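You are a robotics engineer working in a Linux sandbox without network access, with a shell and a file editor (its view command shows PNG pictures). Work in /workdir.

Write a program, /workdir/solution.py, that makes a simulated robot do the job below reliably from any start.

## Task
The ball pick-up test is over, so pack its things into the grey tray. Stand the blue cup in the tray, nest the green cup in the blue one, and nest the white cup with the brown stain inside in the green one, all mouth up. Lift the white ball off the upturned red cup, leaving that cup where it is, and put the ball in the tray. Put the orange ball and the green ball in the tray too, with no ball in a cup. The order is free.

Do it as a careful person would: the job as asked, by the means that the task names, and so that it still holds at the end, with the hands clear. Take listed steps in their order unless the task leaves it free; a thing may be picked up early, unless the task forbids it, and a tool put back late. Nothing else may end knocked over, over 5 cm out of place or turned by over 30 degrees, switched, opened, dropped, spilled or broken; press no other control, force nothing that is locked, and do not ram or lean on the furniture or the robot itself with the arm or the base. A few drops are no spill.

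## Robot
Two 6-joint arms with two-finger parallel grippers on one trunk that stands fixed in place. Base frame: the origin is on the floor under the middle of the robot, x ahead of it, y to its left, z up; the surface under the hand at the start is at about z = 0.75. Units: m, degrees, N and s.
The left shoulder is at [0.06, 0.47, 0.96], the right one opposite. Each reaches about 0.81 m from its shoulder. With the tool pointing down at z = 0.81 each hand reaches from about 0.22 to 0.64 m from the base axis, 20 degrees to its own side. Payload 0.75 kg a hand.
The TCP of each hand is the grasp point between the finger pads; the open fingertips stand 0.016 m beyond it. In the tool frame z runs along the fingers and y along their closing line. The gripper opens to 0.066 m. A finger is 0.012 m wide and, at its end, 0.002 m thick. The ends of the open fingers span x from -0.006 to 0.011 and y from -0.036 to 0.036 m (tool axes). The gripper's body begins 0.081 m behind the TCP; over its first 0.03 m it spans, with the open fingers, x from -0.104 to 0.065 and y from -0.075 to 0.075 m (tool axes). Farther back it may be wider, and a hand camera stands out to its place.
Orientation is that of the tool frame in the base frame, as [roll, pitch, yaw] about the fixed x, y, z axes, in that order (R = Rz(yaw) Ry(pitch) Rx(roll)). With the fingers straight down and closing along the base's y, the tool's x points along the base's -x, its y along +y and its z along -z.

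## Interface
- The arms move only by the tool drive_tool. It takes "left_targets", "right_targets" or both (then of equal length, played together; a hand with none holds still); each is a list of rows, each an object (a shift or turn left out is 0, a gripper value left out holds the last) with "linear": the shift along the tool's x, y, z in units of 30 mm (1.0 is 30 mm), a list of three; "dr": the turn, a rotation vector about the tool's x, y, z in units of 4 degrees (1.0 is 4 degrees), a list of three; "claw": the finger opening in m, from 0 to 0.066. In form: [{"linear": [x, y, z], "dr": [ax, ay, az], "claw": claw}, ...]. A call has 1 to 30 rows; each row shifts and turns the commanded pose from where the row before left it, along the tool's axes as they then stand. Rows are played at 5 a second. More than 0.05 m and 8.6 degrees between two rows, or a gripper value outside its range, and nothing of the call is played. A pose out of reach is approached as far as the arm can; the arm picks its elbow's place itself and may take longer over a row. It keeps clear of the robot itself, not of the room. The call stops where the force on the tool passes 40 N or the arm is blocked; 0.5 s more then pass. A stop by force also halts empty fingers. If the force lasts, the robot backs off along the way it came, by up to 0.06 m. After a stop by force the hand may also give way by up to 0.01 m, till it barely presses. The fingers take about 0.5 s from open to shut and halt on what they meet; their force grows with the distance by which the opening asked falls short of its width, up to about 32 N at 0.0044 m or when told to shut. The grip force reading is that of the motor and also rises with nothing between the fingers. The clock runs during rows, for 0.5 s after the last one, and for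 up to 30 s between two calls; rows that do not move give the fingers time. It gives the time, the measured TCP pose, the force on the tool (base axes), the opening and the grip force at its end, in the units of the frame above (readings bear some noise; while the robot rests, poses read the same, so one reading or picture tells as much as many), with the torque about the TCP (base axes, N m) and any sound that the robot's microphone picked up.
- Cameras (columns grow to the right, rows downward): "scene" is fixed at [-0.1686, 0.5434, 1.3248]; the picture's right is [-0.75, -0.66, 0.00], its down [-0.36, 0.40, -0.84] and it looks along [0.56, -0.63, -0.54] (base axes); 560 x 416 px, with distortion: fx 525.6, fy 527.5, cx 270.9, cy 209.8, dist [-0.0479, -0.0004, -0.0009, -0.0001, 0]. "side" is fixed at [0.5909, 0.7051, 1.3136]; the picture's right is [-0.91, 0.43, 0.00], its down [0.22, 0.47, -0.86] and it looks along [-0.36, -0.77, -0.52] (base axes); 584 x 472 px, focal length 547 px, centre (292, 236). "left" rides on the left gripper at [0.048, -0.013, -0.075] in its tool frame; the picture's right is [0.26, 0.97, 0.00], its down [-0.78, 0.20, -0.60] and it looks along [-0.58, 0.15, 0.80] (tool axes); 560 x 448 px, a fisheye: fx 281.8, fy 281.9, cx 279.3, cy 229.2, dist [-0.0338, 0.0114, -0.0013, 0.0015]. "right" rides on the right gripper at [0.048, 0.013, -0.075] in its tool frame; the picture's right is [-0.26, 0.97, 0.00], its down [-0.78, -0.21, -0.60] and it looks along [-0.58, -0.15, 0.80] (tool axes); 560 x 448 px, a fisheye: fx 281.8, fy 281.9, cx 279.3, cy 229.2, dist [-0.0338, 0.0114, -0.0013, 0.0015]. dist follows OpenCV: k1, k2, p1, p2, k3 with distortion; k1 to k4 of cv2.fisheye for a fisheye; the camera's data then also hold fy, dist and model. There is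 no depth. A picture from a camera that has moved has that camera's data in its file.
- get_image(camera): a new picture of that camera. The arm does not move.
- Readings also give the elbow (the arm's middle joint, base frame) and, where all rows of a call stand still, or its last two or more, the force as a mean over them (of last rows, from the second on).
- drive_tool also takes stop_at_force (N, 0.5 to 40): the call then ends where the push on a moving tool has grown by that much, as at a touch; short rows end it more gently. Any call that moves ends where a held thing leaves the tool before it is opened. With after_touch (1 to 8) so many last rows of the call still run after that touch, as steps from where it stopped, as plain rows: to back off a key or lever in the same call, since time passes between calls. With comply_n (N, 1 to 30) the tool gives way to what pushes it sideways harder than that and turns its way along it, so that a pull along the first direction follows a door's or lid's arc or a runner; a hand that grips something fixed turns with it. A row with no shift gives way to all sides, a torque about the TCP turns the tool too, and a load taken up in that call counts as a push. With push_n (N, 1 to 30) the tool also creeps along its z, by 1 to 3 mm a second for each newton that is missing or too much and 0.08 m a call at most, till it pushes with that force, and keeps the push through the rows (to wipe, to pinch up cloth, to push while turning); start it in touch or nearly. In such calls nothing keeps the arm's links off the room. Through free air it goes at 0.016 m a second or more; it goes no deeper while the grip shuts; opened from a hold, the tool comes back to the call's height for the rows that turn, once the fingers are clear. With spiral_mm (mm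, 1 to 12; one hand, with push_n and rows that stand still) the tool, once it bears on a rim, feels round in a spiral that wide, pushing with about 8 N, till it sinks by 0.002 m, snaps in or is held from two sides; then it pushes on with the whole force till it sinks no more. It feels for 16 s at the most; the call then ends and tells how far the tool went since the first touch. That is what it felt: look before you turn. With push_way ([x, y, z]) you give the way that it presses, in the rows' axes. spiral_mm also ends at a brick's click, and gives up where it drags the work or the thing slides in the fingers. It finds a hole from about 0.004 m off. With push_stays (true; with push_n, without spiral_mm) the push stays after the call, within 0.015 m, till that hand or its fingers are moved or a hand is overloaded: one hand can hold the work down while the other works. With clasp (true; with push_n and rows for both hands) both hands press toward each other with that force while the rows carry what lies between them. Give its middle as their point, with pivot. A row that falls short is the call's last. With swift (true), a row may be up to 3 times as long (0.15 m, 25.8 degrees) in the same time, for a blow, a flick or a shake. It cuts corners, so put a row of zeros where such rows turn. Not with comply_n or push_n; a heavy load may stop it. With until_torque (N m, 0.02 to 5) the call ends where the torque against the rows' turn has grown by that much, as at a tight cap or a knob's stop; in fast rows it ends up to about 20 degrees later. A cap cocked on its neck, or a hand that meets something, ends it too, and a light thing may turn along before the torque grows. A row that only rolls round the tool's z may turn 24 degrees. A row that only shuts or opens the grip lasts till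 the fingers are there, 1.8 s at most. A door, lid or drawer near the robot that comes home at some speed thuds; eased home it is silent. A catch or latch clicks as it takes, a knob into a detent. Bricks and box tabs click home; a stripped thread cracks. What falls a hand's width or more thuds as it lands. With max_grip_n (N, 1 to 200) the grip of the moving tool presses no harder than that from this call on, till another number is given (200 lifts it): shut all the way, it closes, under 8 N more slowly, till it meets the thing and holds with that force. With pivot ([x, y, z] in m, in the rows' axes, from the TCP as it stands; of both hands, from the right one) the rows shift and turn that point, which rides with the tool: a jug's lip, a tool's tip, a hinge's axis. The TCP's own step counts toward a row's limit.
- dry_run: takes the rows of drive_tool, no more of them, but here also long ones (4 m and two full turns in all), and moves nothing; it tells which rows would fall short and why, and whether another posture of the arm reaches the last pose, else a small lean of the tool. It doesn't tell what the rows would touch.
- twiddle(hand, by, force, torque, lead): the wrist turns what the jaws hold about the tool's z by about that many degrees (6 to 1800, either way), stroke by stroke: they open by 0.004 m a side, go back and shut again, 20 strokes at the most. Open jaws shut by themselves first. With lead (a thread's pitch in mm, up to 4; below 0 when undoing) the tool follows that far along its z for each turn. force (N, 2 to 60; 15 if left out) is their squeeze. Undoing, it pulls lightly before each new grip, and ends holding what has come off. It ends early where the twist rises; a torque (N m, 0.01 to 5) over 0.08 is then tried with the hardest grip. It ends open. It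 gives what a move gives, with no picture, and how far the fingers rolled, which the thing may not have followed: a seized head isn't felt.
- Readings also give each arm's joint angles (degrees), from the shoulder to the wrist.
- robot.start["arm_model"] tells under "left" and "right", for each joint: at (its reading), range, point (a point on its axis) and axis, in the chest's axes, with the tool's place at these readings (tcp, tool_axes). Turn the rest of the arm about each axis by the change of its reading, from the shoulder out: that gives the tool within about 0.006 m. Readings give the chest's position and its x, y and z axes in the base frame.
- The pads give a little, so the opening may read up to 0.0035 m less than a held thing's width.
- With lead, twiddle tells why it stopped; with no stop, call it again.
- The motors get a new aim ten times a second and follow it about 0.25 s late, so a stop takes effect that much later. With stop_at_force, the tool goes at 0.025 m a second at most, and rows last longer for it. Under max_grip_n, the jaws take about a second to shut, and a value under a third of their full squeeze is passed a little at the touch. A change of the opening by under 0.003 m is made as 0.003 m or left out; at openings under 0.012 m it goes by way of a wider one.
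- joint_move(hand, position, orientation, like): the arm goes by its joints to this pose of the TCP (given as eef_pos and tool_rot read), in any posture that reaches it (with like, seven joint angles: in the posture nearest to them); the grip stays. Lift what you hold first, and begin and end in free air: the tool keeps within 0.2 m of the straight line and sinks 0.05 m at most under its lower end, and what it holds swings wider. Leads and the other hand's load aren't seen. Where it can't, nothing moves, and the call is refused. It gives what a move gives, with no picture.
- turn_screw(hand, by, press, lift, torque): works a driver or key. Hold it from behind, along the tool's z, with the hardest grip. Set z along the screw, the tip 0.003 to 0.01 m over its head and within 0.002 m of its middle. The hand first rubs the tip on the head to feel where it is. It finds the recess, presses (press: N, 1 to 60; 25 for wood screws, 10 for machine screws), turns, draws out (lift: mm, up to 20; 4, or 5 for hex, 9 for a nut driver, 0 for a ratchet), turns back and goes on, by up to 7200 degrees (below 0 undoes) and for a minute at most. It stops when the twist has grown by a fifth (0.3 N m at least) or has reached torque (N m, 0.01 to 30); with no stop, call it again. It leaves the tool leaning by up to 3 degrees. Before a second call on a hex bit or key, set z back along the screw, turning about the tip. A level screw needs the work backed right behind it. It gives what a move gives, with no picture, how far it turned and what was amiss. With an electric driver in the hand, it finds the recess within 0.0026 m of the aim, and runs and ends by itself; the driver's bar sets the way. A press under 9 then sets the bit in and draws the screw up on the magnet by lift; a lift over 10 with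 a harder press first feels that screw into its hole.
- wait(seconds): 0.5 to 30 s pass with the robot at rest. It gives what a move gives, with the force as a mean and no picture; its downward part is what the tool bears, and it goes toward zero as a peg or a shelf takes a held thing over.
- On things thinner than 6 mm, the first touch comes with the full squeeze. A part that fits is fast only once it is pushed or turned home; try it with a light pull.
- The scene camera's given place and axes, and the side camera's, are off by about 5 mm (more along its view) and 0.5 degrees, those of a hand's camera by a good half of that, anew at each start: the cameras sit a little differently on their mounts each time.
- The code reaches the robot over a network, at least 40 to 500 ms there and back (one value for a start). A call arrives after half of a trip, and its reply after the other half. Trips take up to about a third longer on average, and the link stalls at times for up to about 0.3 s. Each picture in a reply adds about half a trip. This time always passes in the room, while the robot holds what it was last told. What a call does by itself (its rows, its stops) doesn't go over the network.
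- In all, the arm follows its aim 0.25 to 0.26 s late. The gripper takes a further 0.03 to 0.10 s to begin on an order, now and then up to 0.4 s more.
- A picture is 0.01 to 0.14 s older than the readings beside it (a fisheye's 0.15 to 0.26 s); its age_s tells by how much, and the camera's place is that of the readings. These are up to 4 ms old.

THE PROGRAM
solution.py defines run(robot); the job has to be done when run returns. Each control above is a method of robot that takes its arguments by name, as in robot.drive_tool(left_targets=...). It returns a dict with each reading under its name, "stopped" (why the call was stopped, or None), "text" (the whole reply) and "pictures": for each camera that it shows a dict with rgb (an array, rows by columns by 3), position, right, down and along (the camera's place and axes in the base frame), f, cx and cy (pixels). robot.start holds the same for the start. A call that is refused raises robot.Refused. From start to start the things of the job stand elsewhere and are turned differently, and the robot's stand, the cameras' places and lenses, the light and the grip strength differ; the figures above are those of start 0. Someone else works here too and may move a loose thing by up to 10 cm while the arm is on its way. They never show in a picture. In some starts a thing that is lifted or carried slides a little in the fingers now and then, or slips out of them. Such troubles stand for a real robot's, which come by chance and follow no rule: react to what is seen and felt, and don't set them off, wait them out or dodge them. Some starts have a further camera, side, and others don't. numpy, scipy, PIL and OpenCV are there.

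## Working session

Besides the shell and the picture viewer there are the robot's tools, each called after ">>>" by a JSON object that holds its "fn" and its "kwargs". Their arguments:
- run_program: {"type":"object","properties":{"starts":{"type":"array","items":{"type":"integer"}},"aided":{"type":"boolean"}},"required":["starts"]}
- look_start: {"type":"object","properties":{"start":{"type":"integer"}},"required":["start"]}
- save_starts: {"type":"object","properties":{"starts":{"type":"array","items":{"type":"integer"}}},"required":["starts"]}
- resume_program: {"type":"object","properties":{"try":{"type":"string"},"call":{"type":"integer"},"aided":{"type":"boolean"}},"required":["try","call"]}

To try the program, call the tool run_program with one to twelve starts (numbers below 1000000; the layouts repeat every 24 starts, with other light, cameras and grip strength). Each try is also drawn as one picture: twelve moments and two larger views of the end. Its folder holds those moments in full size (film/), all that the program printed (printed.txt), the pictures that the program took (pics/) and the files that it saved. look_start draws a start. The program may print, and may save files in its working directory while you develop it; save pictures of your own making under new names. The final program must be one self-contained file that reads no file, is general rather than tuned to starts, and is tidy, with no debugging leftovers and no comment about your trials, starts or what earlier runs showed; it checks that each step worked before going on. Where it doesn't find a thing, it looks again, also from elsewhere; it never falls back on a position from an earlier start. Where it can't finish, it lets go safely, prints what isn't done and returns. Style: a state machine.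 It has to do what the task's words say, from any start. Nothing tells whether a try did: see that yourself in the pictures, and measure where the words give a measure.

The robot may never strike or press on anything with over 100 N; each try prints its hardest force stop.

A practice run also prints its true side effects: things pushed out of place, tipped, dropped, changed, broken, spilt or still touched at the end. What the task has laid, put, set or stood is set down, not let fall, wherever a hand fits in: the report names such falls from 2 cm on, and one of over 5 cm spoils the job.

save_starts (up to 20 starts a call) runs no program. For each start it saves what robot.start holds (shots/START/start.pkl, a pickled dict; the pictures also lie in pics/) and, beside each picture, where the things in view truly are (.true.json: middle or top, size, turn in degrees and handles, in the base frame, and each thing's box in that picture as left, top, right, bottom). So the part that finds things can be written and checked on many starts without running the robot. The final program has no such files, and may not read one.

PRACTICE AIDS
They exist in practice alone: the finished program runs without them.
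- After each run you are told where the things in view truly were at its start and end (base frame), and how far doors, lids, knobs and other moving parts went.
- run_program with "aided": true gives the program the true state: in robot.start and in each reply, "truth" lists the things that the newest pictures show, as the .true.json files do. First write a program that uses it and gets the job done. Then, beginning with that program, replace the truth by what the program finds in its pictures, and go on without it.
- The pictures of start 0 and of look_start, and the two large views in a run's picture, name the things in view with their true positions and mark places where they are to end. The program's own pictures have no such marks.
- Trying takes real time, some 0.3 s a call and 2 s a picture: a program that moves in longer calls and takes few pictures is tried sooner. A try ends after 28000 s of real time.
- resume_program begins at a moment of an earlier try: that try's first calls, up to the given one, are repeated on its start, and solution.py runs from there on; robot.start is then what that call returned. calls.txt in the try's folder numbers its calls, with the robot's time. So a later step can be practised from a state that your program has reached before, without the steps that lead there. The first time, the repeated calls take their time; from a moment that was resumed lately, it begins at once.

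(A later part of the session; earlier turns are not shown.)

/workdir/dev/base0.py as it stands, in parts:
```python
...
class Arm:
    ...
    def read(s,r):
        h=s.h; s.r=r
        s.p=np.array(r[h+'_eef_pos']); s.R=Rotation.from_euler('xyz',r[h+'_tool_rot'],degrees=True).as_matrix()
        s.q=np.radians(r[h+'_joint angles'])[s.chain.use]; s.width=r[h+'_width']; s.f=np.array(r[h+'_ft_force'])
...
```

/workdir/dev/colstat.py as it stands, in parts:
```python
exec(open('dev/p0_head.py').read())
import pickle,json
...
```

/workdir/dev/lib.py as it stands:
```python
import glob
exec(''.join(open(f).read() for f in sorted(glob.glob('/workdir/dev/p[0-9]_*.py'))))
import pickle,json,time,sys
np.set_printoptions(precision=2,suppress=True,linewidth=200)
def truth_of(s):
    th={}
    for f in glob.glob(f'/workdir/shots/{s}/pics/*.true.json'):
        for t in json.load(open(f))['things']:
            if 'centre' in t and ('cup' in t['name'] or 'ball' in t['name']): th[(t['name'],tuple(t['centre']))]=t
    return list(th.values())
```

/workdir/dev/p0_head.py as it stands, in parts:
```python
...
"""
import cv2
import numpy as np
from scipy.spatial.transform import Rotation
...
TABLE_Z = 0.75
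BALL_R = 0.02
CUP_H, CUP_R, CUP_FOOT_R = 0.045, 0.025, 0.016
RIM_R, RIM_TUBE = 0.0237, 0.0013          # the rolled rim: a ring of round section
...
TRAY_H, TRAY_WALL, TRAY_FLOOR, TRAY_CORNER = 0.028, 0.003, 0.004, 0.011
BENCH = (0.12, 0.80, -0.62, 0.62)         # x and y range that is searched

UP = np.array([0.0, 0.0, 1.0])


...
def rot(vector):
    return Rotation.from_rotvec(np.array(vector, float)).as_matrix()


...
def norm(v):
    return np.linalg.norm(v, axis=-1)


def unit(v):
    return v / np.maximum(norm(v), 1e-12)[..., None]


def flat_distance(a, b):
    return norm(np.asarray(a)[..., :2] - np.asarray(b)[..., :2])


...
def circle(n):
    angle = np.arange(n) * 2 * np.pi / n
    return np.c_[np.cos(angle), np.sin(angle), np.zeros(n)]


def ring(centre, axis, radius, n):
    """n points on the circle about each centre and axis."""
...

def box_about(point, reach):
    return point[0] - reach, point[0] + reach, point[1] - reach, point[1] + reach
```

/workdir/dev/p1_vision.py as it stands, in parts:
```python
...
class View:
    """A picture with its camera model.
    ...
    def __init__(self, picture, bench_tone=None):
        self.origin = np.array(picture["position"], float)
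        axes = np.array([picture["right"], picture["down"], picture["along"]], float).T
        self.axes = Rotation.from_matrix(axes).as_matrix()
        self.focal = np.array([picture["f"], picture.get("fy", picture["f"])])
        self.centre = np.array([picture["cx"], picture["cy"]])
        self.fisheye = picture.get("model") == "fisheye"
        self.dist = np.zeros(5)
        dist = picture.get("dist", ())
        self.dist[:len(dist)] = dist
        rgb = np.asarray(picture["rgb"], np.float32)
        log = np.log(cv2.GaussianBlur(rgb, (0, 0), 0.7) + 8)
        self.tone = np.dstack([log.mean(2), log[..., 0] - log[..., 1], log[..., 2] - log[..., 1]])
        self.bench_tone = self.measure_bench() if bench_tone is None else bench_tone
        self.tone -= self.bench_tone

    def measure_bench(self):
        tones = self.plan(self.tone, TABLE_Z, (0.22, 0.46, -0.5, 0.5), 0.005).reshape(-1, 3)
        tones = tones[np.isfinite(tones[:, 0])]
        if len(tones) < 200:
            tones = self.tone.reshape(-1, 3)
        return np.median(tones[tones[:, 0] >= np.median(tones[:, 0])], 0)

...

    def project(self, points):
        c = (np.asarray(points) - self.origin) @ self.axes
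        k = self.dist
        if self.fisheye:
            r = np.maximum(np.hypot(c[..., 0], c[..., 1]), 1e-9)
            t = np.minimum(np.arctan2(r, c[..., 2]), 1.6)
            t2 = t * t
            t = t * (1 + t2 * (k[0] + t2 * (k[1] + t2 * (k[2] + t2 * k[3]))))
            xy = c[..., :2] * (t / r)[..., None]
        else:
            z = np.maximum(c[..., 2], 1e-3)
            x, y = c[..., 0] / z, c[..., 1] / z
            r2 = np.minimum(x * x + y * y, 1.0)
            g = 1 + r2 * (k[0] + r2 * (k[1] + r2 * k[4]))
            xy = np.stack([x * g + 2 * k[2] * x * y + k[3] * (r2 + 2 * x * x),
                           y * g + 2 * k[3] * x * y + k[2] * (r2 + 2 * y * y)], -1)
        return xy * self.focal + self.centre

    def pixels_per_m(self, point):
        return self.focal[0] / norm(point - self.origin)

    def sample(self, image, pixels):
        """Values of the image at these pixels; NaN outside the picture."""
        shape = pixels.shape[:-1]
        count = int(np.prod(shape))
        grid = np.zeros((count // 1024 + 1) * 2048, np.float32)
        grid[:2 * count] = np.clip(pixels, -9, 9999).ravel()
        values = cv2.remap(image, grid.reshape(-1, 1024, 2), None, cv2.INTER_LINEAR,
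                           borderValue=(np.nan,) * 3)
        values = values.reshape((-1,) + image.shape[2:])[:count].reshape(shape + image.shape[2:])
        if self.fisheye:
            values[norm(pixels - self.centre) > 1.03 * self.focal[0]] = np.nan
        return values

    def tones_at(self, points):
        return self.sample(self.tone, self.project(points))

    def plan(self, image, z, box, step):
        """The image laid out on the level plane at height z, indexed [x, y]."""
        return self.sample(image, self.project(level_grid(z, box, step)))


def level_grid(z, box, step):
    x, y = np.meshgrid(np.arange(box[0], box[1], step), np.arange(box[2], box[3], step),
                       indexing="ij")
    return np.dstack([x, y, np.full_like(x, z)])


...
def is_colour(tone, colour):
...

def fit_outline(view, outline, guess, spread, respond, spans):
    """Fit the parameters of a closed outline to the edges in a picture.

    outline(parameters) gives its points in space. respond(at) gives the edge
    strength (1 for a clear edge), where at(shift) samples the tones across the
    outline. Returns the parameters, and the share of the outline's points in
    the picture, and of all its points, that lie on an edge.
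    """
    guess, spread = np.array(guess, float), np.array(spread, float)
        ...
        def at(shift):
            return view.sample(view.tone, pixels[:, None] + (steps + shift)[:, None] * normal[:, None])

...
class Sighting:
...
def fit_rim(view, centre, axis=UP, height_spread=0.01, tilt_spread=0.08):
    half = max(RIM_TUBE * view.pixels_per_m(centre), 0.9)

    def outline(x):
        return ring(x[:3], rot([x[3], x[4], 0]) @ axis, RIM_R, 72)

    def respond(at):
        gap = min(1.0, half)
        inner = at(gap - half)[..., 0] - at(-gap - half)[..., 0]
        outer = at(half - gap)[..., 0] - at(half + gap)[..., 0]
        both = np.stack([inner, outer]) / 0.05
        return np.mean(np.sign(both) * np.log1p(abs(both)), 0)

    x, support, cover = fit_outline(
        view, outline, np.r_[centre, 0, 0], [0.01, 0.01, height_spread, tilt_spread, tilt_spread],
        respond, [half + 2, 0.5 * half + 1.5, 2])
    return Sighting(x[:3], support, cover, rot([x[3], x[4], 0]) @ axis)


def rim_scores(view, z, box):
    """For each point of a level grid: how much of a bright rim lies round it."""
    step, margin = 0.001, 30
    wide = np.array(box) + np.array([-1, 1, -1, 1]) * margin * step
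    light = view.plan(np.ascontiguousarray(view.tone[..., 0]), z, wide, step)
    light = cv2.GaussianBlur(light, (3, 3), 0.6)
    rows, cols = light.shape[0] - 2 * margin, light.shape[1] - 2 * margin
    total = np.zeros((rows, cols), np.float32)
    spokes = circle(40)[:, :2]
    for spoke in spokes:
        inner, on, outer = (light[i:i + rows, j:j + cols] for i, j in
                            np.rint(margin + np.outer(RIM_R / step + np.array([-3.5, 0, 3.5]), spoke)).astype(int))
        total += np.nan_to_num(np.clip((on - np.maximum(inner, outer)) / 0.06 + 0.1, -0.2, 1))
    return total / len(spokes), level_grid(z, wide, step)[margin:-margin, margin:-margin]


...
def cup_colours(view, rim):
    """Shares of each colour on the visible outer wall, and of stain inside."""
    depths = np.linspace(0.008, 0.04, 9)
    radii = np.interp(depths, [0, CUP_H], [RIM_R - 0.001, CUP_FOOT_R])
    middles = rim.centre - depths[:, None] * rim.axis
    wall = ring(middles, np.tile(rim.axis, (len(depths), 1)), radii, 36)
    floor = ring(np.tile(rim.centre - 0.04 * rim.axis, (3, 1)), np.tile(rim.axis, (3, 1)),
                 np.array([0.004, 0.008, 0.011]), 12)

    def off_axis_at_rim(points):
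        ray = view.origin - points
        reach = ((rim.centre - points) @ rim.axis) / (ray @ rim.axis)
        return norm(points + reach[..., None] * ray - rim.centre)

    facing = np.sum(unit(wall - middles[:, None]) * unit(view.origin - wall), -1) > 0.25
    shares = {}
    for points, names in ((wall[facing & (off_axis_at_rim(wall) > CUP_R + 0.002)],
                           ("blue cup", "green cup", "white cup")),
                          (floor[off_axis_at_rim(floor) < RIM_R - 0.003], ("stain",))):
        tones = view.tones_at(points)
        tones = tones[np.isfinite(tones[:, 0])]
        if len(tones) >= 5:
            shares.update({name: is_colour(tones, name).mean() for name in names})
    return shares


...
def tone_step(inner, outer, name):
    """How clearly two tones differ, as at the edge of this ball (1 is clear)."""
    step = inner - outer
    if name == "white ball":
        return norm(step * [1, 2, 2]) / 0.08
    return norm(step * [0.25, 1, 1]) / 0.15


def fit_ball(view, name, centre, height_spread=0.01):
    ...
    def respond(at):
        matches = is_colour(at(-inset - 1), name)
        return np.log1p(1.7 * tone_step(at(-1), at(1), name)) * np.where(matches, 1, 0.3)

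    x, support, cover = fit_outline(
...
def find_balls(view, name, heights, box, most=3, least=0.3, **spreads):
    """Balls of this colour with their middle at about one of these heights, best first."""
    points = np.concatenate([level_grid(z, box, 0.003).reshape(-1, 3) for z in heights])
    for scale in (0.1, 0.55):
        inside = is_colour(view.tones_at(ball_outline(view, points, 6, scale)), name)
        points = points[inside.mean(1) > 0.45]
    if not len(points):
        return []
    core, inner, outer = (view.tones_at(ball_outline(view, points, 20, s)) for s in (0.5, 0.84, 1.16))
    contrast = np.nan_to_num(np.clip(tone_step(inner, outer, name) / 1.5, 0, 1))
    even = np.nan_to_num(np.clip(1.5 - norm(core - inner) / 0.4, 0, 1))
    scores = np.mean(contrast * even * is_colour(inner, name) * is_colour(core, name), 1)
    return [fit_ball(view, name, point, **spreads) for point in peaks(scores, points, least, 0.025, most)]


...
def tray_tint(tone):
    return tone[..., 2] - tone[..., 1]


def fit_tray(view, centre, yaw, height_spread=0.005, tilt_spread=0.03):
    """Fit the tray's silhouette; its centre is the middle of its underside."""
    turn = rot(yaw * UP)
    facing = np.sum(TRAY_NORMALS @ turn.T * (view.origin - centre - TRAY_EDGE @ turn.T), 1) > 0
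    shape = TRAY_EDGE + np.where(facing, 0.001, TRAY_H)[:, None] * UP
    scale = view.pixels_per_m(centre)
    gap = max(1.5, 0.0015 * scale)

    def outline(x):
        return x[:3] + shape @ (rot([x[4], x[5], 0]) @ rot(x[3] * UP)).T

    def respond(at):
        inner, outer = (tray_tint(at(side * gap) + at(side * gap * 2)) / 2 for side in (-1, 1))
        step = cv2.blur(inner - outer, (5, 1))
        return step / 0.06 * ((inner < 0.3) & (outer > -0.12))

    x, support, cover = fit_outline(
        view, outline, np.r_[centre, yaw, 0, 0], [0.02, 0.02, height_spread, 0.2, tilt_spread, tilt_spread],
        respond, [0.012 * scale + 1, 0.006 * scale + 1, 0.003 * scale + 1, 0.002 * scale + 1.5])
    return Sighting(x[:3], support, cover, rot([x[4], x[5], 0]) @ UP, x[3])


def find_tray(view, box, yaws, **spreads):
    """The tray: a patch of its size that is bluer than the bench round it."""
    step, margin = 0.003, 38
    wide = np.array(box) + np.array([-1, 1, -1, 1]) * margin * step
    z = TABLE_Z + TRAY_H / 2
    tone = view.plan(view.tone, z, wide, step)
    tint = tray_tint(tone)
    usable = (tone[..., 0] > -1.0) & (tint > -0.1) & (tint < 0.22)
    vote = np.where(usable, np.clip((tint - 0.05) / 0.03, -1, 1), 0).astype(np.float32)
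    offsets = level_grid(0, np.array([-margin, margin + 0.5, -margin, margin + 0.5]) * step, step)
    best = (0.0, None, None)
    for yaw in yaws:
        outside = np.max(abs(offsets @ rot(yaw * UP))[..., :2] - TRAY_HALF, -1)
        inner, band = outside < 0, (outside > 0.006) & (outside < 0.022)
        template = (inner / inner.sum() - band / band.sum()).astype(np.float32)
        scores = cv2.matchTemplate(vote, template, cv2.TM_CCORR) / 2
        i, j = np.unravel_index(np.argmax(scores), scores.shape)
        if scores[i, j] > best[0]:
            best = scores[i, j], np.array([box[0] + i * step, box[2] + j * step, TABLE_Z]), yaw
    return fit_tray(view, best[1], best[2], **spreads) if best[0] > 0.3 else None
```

```bash
cd /workdir; cat > dev/t.py <<'E'
exec(open('dev/lib.py').read())
for s in (15,21):
    D=pickle.load(open(f'runs/005_start{s}/data.pkl','rb'))
    for h in ('left','right'):
        print(s,h,[tuple(float(x) for x in np.round(d['R'].T@(d['pic']['position']-d['p'])*1000,1)) for d in D[2:] if d['h']==h])
        d=pickle.load(open(f'shots/{s}/start.pkl','rb')); p=np.array(d[h+'_eef_pos']); R=Rotation.from_euler('xyz',d[h+'_tool_rot'],degrees=True).as_matrix(); print('   start',R.T@(d['pictures'][h]['position']-p)*1000)
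E
python3 dev/t.py
```

```text
15 left [(47.1, -12.8, -74.4), (47.2, -12.6, -74.5), (47.2, -12.6, -74.5), (47.3, -12.8, -74.6), (47.2, -13.0, -74.4), (47.1, -13.0, -74.4), (47.6, -12.3, -73.8), (47.9, -12.5, -73.5)]
   start [ 47.52 -13.41 -74.23]
15 right [(47.7, 11.7, -74.9), (47.6, 11.6, -74.8), (47.9, 11.7, -75.0), (48.2, 12.0, -75.0), (47.9, 11.8, -74.6), (48.1, 11.9, -74.9), (48.4, 11.4, -74.7), (48.4, 11.7, -74.8), (48.0, 11.7, -74.9), (47.8, 11.8, -74.9), (48.0, 11.7, -74.7)]
   start [ 47.67  12.03 -74.76]
21 left [(47.3, -13.1, -74.4), (47.6, -12.9, -74.7), (46.9, -13.1, -74.4), (47.5, -13.2, -74.1), (47.1, -13.4, -74.5), (47.0, -13.4, -74.5), (47.2, -12.9, -74.4), (47.0, -12.8, -74.5), (47.0, -13.0, -74.3), (47.2, -13.0, -74.3), (47.1, -13.0, -74.1)]
   start [ 47.56 -13.69 -74.48]
21 right [(48.2, 11.8, -74.8), (48.3, 11.5, -75.0), (48.4, 11.8, -74.9), (48.4, 11.8, -75.0), (48.5, 11.4, -74.9), (48.1, 11.9, -74.6), (48.4, 11.6, -75.1), (48.3, 11.8, -75.4)]
   start [ 47.83  12.1  -74.72]
```

```bash
cd /workdir; python3 - <<'E'
s=open('dev/p0_head.py').read()
s=s.replace('''BENCH = (0.12''','''ON_RED_CUP = 0.046                        # height of the seat that the upturned cup gives a ball
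BENCH = (0.12''')
s=s.replace('''UP = np.array([0.0, 0.0, 1.0])
''','''CUPS = ("blue cup", "green cup", "white cup")          # in nesting order
BALLS = ("white ball", "orange ball", "green ball")

UP = np.array([0.0, 0.0, 1.0])
''')
s=s.replace('''def box_about(''','''def turn_onto(a, b):
    """The least rotation that takes the unit vector a to b."""
    return rot(unit(np.cross(a, b)) * np.arccos(np.clip(a @ b, -1, 1)))


def degrees_between(a, b):
    return np.degrees(np.arccos(np.clip(a @ b, -1, 1)))


def box_about(''')
open('dev/p0_head.py','w').write(s)

s=open('dev/p1_vision.py').read()
s=s.replace('''        rgb = np.asarray(picture["rgb"], np.float32)
        log = np.log(cv2.GaussianBlur(rgb, (0, 0), 0.7) + 8)
        self.tone = np.dstack([log.mean(2), log[..., 0] - log[..., 1], log[..., 2] - log[..., 1]])
        self.bench_tone = self.measure_bench() if bench_tone is None else bench_tone
        self.tone -= self.bench_tone
''','''        rgb = np.asarray(picture["rgb"], np.float32)
        log = np.log(cv2.GaussianBlur(rgb, (0, 0), 0.7) + 8)
        self.tone = np.dstack([log.mean(2), log[..., 0] - log[..., 1], log[..., 2] - log[..., 1]])
        self.bench_tone = self.measure_bench() if bench_tone is None else bench_tone
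        self.tone -= self.bench_tone
''')
s=s.replace('''    def project(self, points):''','''    def hiding(self, *solids):
        """A copy of the view in which these convex point sets are blanked out."""
        mask = np.zeros(self.tone.shape[:2], np.uint8)
        for points in solids:
            pixels = np.clip(self.project(points.reshape(-1, 3)), -3000, 3000)
            cv2.fillConvexPoly(mask, cv2.convexHull(np.rint(pixels).astype(np.int32)), 1)
        view = copy.copy(self)
        view.tone = np.where(mask[..., None] > 0, np.float32(np.nan), self.tone)
        return view

    def project(self, points):''')
s=s.replace('''    def pixels_per_m(self''','''    def slide_to(self, point, z):
        """The point at height z that is seen in the same place."""
        ray = point - self.origin
        return self.origin + ray * (z - self.origin[2]) / ray[2]

    def pixels_per_m(self''')
s=s.replace('''NaN outside the picture."""''','''NaN where nothing is seen."""''')
# rim response
s=s.replace('''    half = max(RIM_TUBE * view.pixels_per_m(centre), 0.9)

''','''    half = max(RIM_TUBE * view.pixels_per_m(centre), 0.9)
    # Close by, the rim's inner edge is sharp only on the side towards the camera.
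    towards = unit(ring(centre, axis, RIM_R, 72) - centre) @ unit(np.cross(np.cross(axis, view.origin - centre), axis))
    inner_share = (0.5 + 0.35 * np.clip(half - 2, 0, 1) * np.clip(2 * towards - 0.5, -1, 0.4))[:, None]

''')
s=s.replace('''        both = np.stack([inner, outer]) / 0.05
        return np.mean(np.sign(both) * np.log1p(abs(both)), 0)
''','''        inner, outer = (np.sign(step) * np.log1p(abs(step) / 0.05) for step in (inner, outer))
        return inner_share * inner + (1 - inner_share) * outer
''')
s=s.replace('''    total = np.zeros((rows, cols), np.float32)
''','''    total, seen = np.zeros((2, rows, cols), np.float32)
''')
s=s.replace('''        total += np.nan_to_num(np.clip((on - np.maximum(inner, outer)) / 0.06 + 0.1, -0.2, 1))
    return total / len(spokes), ''','''        ridge = np.clip((on - np.maximum(inner, outer)) / 0.06 + 0.1, -0.2, 1)
        known = np.isfinite(ridge)
        total += np.where(known, ridge, 0)
        seen += known
    return total / np.maximum(seen, len(spokes) / 2), ''')
s=s.replace('''    for points, names in ((wall[facing & (off_axis_at_rim(wall) > CUP_R + 0.002)],
                           ("blue cup", "green cup", "white cup")),
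''','''    beyond_rim = off_axis_at_rim(wall) > CUP_R + 2.5 / view.pixels_per_m(rim.centre)
    for points, names in ((wall[facing & beyond_rim], CUPS),
''')
# ball edges in linear values
s=s.replace('''        matches = is_colour(at(-inset - 1), name)
        return np.log1p(1.7 * tone_step(at(-1), at(1), name)) * np.where(matches, 1, 0.3)
''','''        inner, outer = channels(at(-1)), channels(at(1))
        own = channels(at(-inset - 1))
        step = (inner - outer) / np.mean(own, -1, keepdims=True)
        if name != "white ball":
            step -= 0.7 * np.mean(step, -1, keepdims=True)
        return np.log1p(norm(step) / 0.08) * np.where(is_colour(at(-inset - 1), name), 1, 0.3)
''')
s=s.replace('''def fit_outline(''','''def channels(tone):
    """Red, green and blue, as shares of the bench's, from a tone."""
    green = tone[..., 0] - (tone[..., 1] + tone[..., 2]) / 3
    return np.exp(np.stack([green + tone[..., 1], green, green + tone[..., 2]], -1))


def fit_outline(''')
s=s.replace('''    scores = np.mean(contrast * even * is_colour(inner, name) * is_colour(core, name), 1)
''','''    scores = np.sum(contrast * even * is_colour(inner, name) * is_colour(core, name), 1)
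    scores /= np.maximum(np.isfinite(inner + outer)[..., 0].sum(1), 12)
''')
s=s.replace('''    gap = max(1.5, 0.0015 * scale)
''','''    gap = max(2.0, 0.0015 * scale)
''')
s=s.replace('''[0.012 * scale + 1, 0.006 * scale + 1, 0.003 * scale + 1, 0.002 * scale + 1.5])''','''[0.012 * scale + 1, 0.006 * scale + 1, 0.002 * scale + 2.5, 0.001 * scale + 3])''')
s=s.replace('''    usable = (tone[..., 0] > -1.0) & (tint > -0.1) & (tint < 0.22)''','''    usable = (tone[..., 0] > -0.9) & (tint > -0.1) & (tint < 0.2)''')
s+='''
def find_red_cup(view):
    """Where the upturned red cup stands, or None."""
    points = level_grid(TABLE_Z, BENCH, 0.003).reshape(-1, 3)
    heights = np.array([0.01, 0.02, 0.03])
    wall = ring(heights[:, None] * UP, np.tile(UP, (3, 1)),
                np.interp(heights, [0, CUP_H], [RIM_R - 0.002, CUP_FOOT_R]), 12).reshape(-1, 3)
    points = points[is_colour(view.tones_at(points[:, None] + wall[12:24:3]), "red cup").any(1)]
    if not len(points):
        return None
    facing = unit(wall * [1, 1, 0]) @ unit(view.origin - points).T > -0.1
    red = is_colour(view.tones_at(points[:, None] + wall), "red cup") & facing.T
    around = is_colour(view.tones_at(points[:, None] + 0.034 * circle(12)), "red cup")
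    scores = red.sum(1) / facing.sum(0) - around.mean(1)
    if scores.max() < 0.6:
        return None
    best = points[np.argmax(scores)]
    return points[(scores > scores.max() - 0.08) & (flat_distance(points, best) < 0.015)].mean(0)


def bare_bench(view):
    """On a 5 mm grid over the bench: where this picture shows the bare top."""
    tone = view.plan(view.tone, TABLE_Z, BENCH, 0.005)
    return (abs(tone[..., 0]) < 0.4) & (abs(tone[..., 1]) < 0.06) & (abs(tray_tint(tone)) < 0.05)


def fingertip_edges(width):
    """Points on the fingertips' outlines in the tool frame, and their edges' directions."""
    along = np.linspace(0.15, 0.85, 8)[:, None]
    points, directions = [], []
    for side in (-1, 1):
        pad, back = side * width / 2, side * (width / 2 + 0.0023)
        corners = np.array([[0.0116, back + side * 0.0063, 0.0], [0.0082, back, 0.016],
                            [0.0082, pad, 0.016], [-0.0015, pad, 0.016], [-0.0053, pad, -0.004]])
        for a, b in corners[[[0, 1], [2, 3], [3, 4]]]:
            points.append(a + along * (b - a))
            directions.append(np.tile(-side * unit(b - a), (8, 1)))
    return np.vstack(points), np.vstack(directions)


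def fit_fingertips(view, tcp, axes, width):
    """By how much (tool axes) the fingertips seem shifted, and the share of their edges found."""
    points, directions = fingertip_edges(width)
    light = np.exp(view.tone[..., 0])

    def pixels(shift):
        return view.project(tcp + (points + shift) @ axes.T)

    tangent = unit(pixels(0.001 * directions) - pixels(0))
    normal = np.c_[tangent[:, 1], -tangent[:, 0]]

    def contrast(places, normals, gap):
        outside, inside = (view.sample(light, places + side * gap * normals) for side in (1, -1))
        return np.nan_to_num(outside - inside) * (view.sample(light, places - 3 * normals) < 0.45)

    steps = np.arange(-0.012, 0.0121, 0.001)
    shifts = np.stack(np.meshgrid(steps, steps, steps[::2]), -1).reshape(-1, 3)
    scores = np.clip(contrast(pixels(shifts[:, None]), normal, 3), 0, 0.15).mean(1)
    shift = shifts[np.argmax(scores - 0.5 * norm(shifts))]
    for span in (4, 2):
        offsets = np.arange(-span, span + 0.01, 0.25)
        places = pixels(shift)[:, None] + offsets[:, None] * normal[:, None]
        response = contrast(places, normal[:, None], 1)
        edges = places[np.arange(len(places)), np.argmax(response, 1)]
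        found = response.max(1) > 0.04
        for _ in range(3):
            error = np.sum((edges - pixels(shift)) * normal, 1)
            slope = np.stack([np.sum((pixels(shift + d) - pixels(shift)) * normal, 1)
                              for d in 0.001 * np.eye(3)], 1)
            w = found / (1 + error ** 2)
            shift = shift + 0.001 * np.linalg.solve(slope.T * w @ slope + 0.1 * np.eye(3), slope.T * w @ error)
    return shift, np.mean(found & (abs(error) < 1))

'''
open('dev/p1_vision.py','w').write(s)
s=open('dev/p0_head.py').read().replace('import cv2\n','import copy\n\nimport cv2\n'); open('dev/p0_head.py','w').write(s)
E
cat > dev/t.py <<'E'
exec(open('dev/lib.py').read())
S=[];RC=[]
for s in range(40):
    d=pickle.load(open(f'shots/{s}/start.pkl','rb')); T=truth_of(s); w=[t['centre'] for t in T if 'tennis' in t['name'] and t['centre'][2]>.8][0]
    for h in ('left','right'):
        v=View(d['pictures'][h]); p=np.array(d[h+'_eef_pos']); R=Rotation.from_euler('xyz',d[h+'_tool_rot'],degrees=True).as_matrix()
        sh,q=fit_fingertips(v,p,R,0.066); S.append(np.r_[sh*1000,q])
        if q<.75 or s in (13,15): print(s,h,sh*1000,q)
    for c in ('scene','side'):
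        v=View(d['pictures'][c]); r=find_red_cup(v)
        if r is None: print(s,c,'no red',v.project(np.array(w)).round())
        else:
            f=find_balls(v,'white ball',[TABLE_Z+ON_RED_CUP+BALL_R],box_about(r,.02),most=1,height_spread=1e-4)
            RC.append([flat_distance(r,w)*1000,flat_distance(r,f[0].centre)*1000 if f else 99,f[0].support if f else 0])
            if not f: print(s,c,'no ball',v.project(np.array(w)).round())
print(np.percentile(S,[0,5,50,95,100],axis=0).T); print(np.percentile(RC,[0,5,50,95,100],axis=0).T)
E
python3 dev/t.py; python3 dev/t_hand.py | grep -E "start|cup|ball0.12|ball0.04"| head -24
```

```text
13 left [ 7.73 -2.19 -0.85] 0.875
13 right [ 1.55  0.8  -0.56] 0.9791666666666666
15 left [-1.6   1.19  3.21] 0.9375
15 right [ 3.16 -1.62 -1.66] 0.8333333333333334
23 right [-3.82  1.78 -2.64] 0.5
37 scene no red [275. 356.]
[[-7.31 -2.85 -0.16  5.52  7.73]
 [-4.72 -3.21 -0.37  3.41  4.5 ]
 [-7.79 -4.88 -0.84  4.33 10.08]
 [ 0.5   0.83  0.94  1.    1.  ]]
[[ 0.5   2.    8.06 19.63 27.1 ]
 [ 0.03  0.46  2.06 12.86 18.81]
 [ 0.4   0.98  1.    1.    1.  ]]
start 5
  cup0.12    left  err [3.2 5.8 1.1] sup 1.00 1.00 tilt [-0.8  0.2] yaw 0.0 0.04s
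  cup0.04    left  err [1.7 4.1 1.1] sup 1.00 1.00 tilt [-1.5 -0.4] yaw 0.0 0.03s
  cup0.004   left  err [1.4 3.3 0.8] sup 0.78 0.78 tilt [-0.9 -0.4] yaw 0.0 0.03s
  cup0.12    left  err [5.  5.1 0.9] sup 1.00 1.00 tilt [-1.2 -0.2] yaw 0.0 0.03s
  cup0.04    left  err [2.8 3.6 0.6] sup 1.00 1.00 tilt [-1.2 -0. ] yaw 0.0 0.03s
  cup0.004   left  err [2.2 3.3 1.5] sup 0.74 0.74 tilt [-2.2 -0.8] yaw 0.0 0.03s
  ball0.12   right err [ 0.2  4.6 -2. ] sup 1.00 1.00 tilt [0. 0.] yaw 0.0 0.02s
  ball0.04   right err [-0.1  2.6 -0.7] sup 1.00 1.00 tilt [0. 0.] yaw 0.0 0.03s
  ball0.12   right err [-0.   5.  -1.6] sup 1.00 1.00 tilt [0. 0.] yaw 0.0 0.02s
  ball0.04   right err [-0.5  2.4 -0.9] sup 1.00 1.00 tilt [0. 0.] yaw 0.0 0.02s
start 21
  cup0.12    left  err [ 0.6 -2.2  0.1] sup 1.00 1.00 tilt [ 0.1 -0.5] yaw 0.0 0.03s
  cup0.04    left  err [ 0.3 -0.6  0.4] sup 1.00 1.00 tilt [ 0.6 -1.1] yaw 0.0 0.03s
  cup0.004   left  err [ 0.5 -0.4  0.2] sup 0.68 0.68 tilt [-0.  -1.7] yaw 0.0 0.03s
  cup0.12    left  err [-0.3 -0.7 -0.9] sup 1.00 1.00 tilt [ 0.1 -0.9] yaw 0.0 0.03s
  cup0.04    left  err [ 0.5 -0.9 -0.9] sup 1.00 1.00 tilt [ 0.5 -0.9] yaw 0.0 0.03s
  cup0.004   left  err [ 0.6 -0.8 -0.2] sup 0.76 0.76 tilt [ 1.1 -1.7] yaw 0.0 0.03s
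  ball0.12   right err [-8.4  7.4  0.4] sup 1.00 1.00 tilt [0. 0.] yaw 0.0 0.02s
  ball0.04   right err [-3.5  2.5  1.4] sup 1.00 1.00 tilt [0. 0.] yaw 0.0 0.02s
  ball0.12   right err [-9.1  8.   1. ] sup 1.00 1.00 tilt [0. 0.] yaw 0.0 0.02s
  ball0.04   right err [-2.7  3.   1.2] sup 1.00 1.00 tilt [0. 0.] yaw 0.0 0.03s
start 15
  cup0.12    left  err [-2.6  3.3 -0.8] sup 1.00 1.00 tilt [-0.4 -3.5] yaw 0.0 0.03s
```

```bash
cd /workdir && ls dev runs && cat dev/p0_head.py && cat dev/lib.py
```

```text
dev:
base0.py
colstat.py
grid.py
grip_overlay.py
lagplot.py
lay.py
lib.py
p0_head.py
p1_vision.py
sheet.py
t.py
t_fixed.py
t_hand.py
t_tips.py
t_tips2.py

runs:
003_start0
004_start0
005_start15
005_start21
005_start5
"""Pack three cups (nested) and three balls into the grey tray.

The fixed cameras give a rough map of the bench. Every grip and every set-down
is then guided by the working hand's own camera, by fitting the known shapes
(cup rim, ball outline, tray outline) to its pictures. A state machine picks the
next step from what is seen, and checks each step before it goes on.
"""
import copy

import cv2
import numpy as np
from scipy.spatial.transform import Rotation

# Sizes of the things (m).
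TABLE_Z = 0.75
BALL_R = 0.02
CUP_H, CUP_R, CUP_FOOT_R = 0.045, 0.025, 0.016
RIM_R, RIM_TUBE = 0.0237, 0.0013          # the rolled rim: a ring of round section
RIM_H = CUP_H - RIM_TUBE
NEST_RISE = 0.0065
TRAY_HALF = np.array([0.085, 0.055])
TRAY_H, TRAY_WALL, TRAY_FLOOR, TRAY_CORNER = 0.028, 0.003, 0.004, 0.011
ON_RED_CUP = 0.046                        # height of the seat that the upturned cup gives a ball
BENCH = (0.12, 0.80, -0.62, 0.62)         # x and y range that is searched

CUPS = ("blue cup", "green cup", "white cup")          # in nesting order
BALLS = ("white ball", "orange ball", "green ball")

UP = np.array([0.0, 0.0, 1.0])


# ---------------------------------------------------------------- geometry

def rot(vector):
    return Rotation.from_rotvec(np.array(vector, float)).as_matrix()


def rotvec(matrix):
    return Rotation.from_matrix(matrix).as_rotvec()


def norm(v):
    return np.linalg.norm(v, axis=-1)


def unit(v):
    return v / np.maximum(norm(v), 1e-12)[..., None]


def flat_distance(a, b):
    return norm(np.asarray(a)[..., :2] - np.asarray(b)[..., :2])


def at_height(point, z):
    return np.array([point[0], point[1], z])


def circle(n):
    angle = np.arange(n) * 2 * np.pi / n
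    return np.c_[np.cos(angle), np.sin(angle), np.zeros(n)]


def ring(centre, axis, radius, n):
    """n points on the circle about each centre and axis."""
    u = unit(np.cross(axis, [0.31, 0.95, 0.02]))
    v = np.cross(axis, u)
    c = circle(n)
    spokes = c[:, :1] * u[..., None, :] + c[:, 1:2] * v[..., None, :]
    return np.asarray(centre)[..., None, :] + np.asarray(radius)[..., None, None] * spokes


def turn_onto(a, b):
    """The least rotation that takes the unit vector a to b."""
    return rot(unit(np.cross(a, b)) * np.arccos(np.clip(a @ b, -1, 1)))


def degrees_between(a, b):
    return np.degrees(np.arccos(np.clip(a @ b, -1, 1)))


def box_about(point, reach):
    return point[0] - reach, point[0] + reach, point[1] - reach, point[1] + reach

import glob
exec(''.join(open(f).read() for f in sorted(glob.glob('/workdir/dev/p[0-9]_*.py'))))
import pickle,json,time,sys
np.set_printoptions(precision=2,suppress=True,linewidth=200)
def truth_of(s):
    th={}
    for f in glob.glob(f'/workdir/shots/{s}/pics/*.true.json'):
        for t in json.load(open(f))['things']:
            if 'centre' in t and ('cup' in t['name'] or 'ball' in t['name']): th[(t['name'],tuple(t['centre']))]=t
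    return list(th.values())
```

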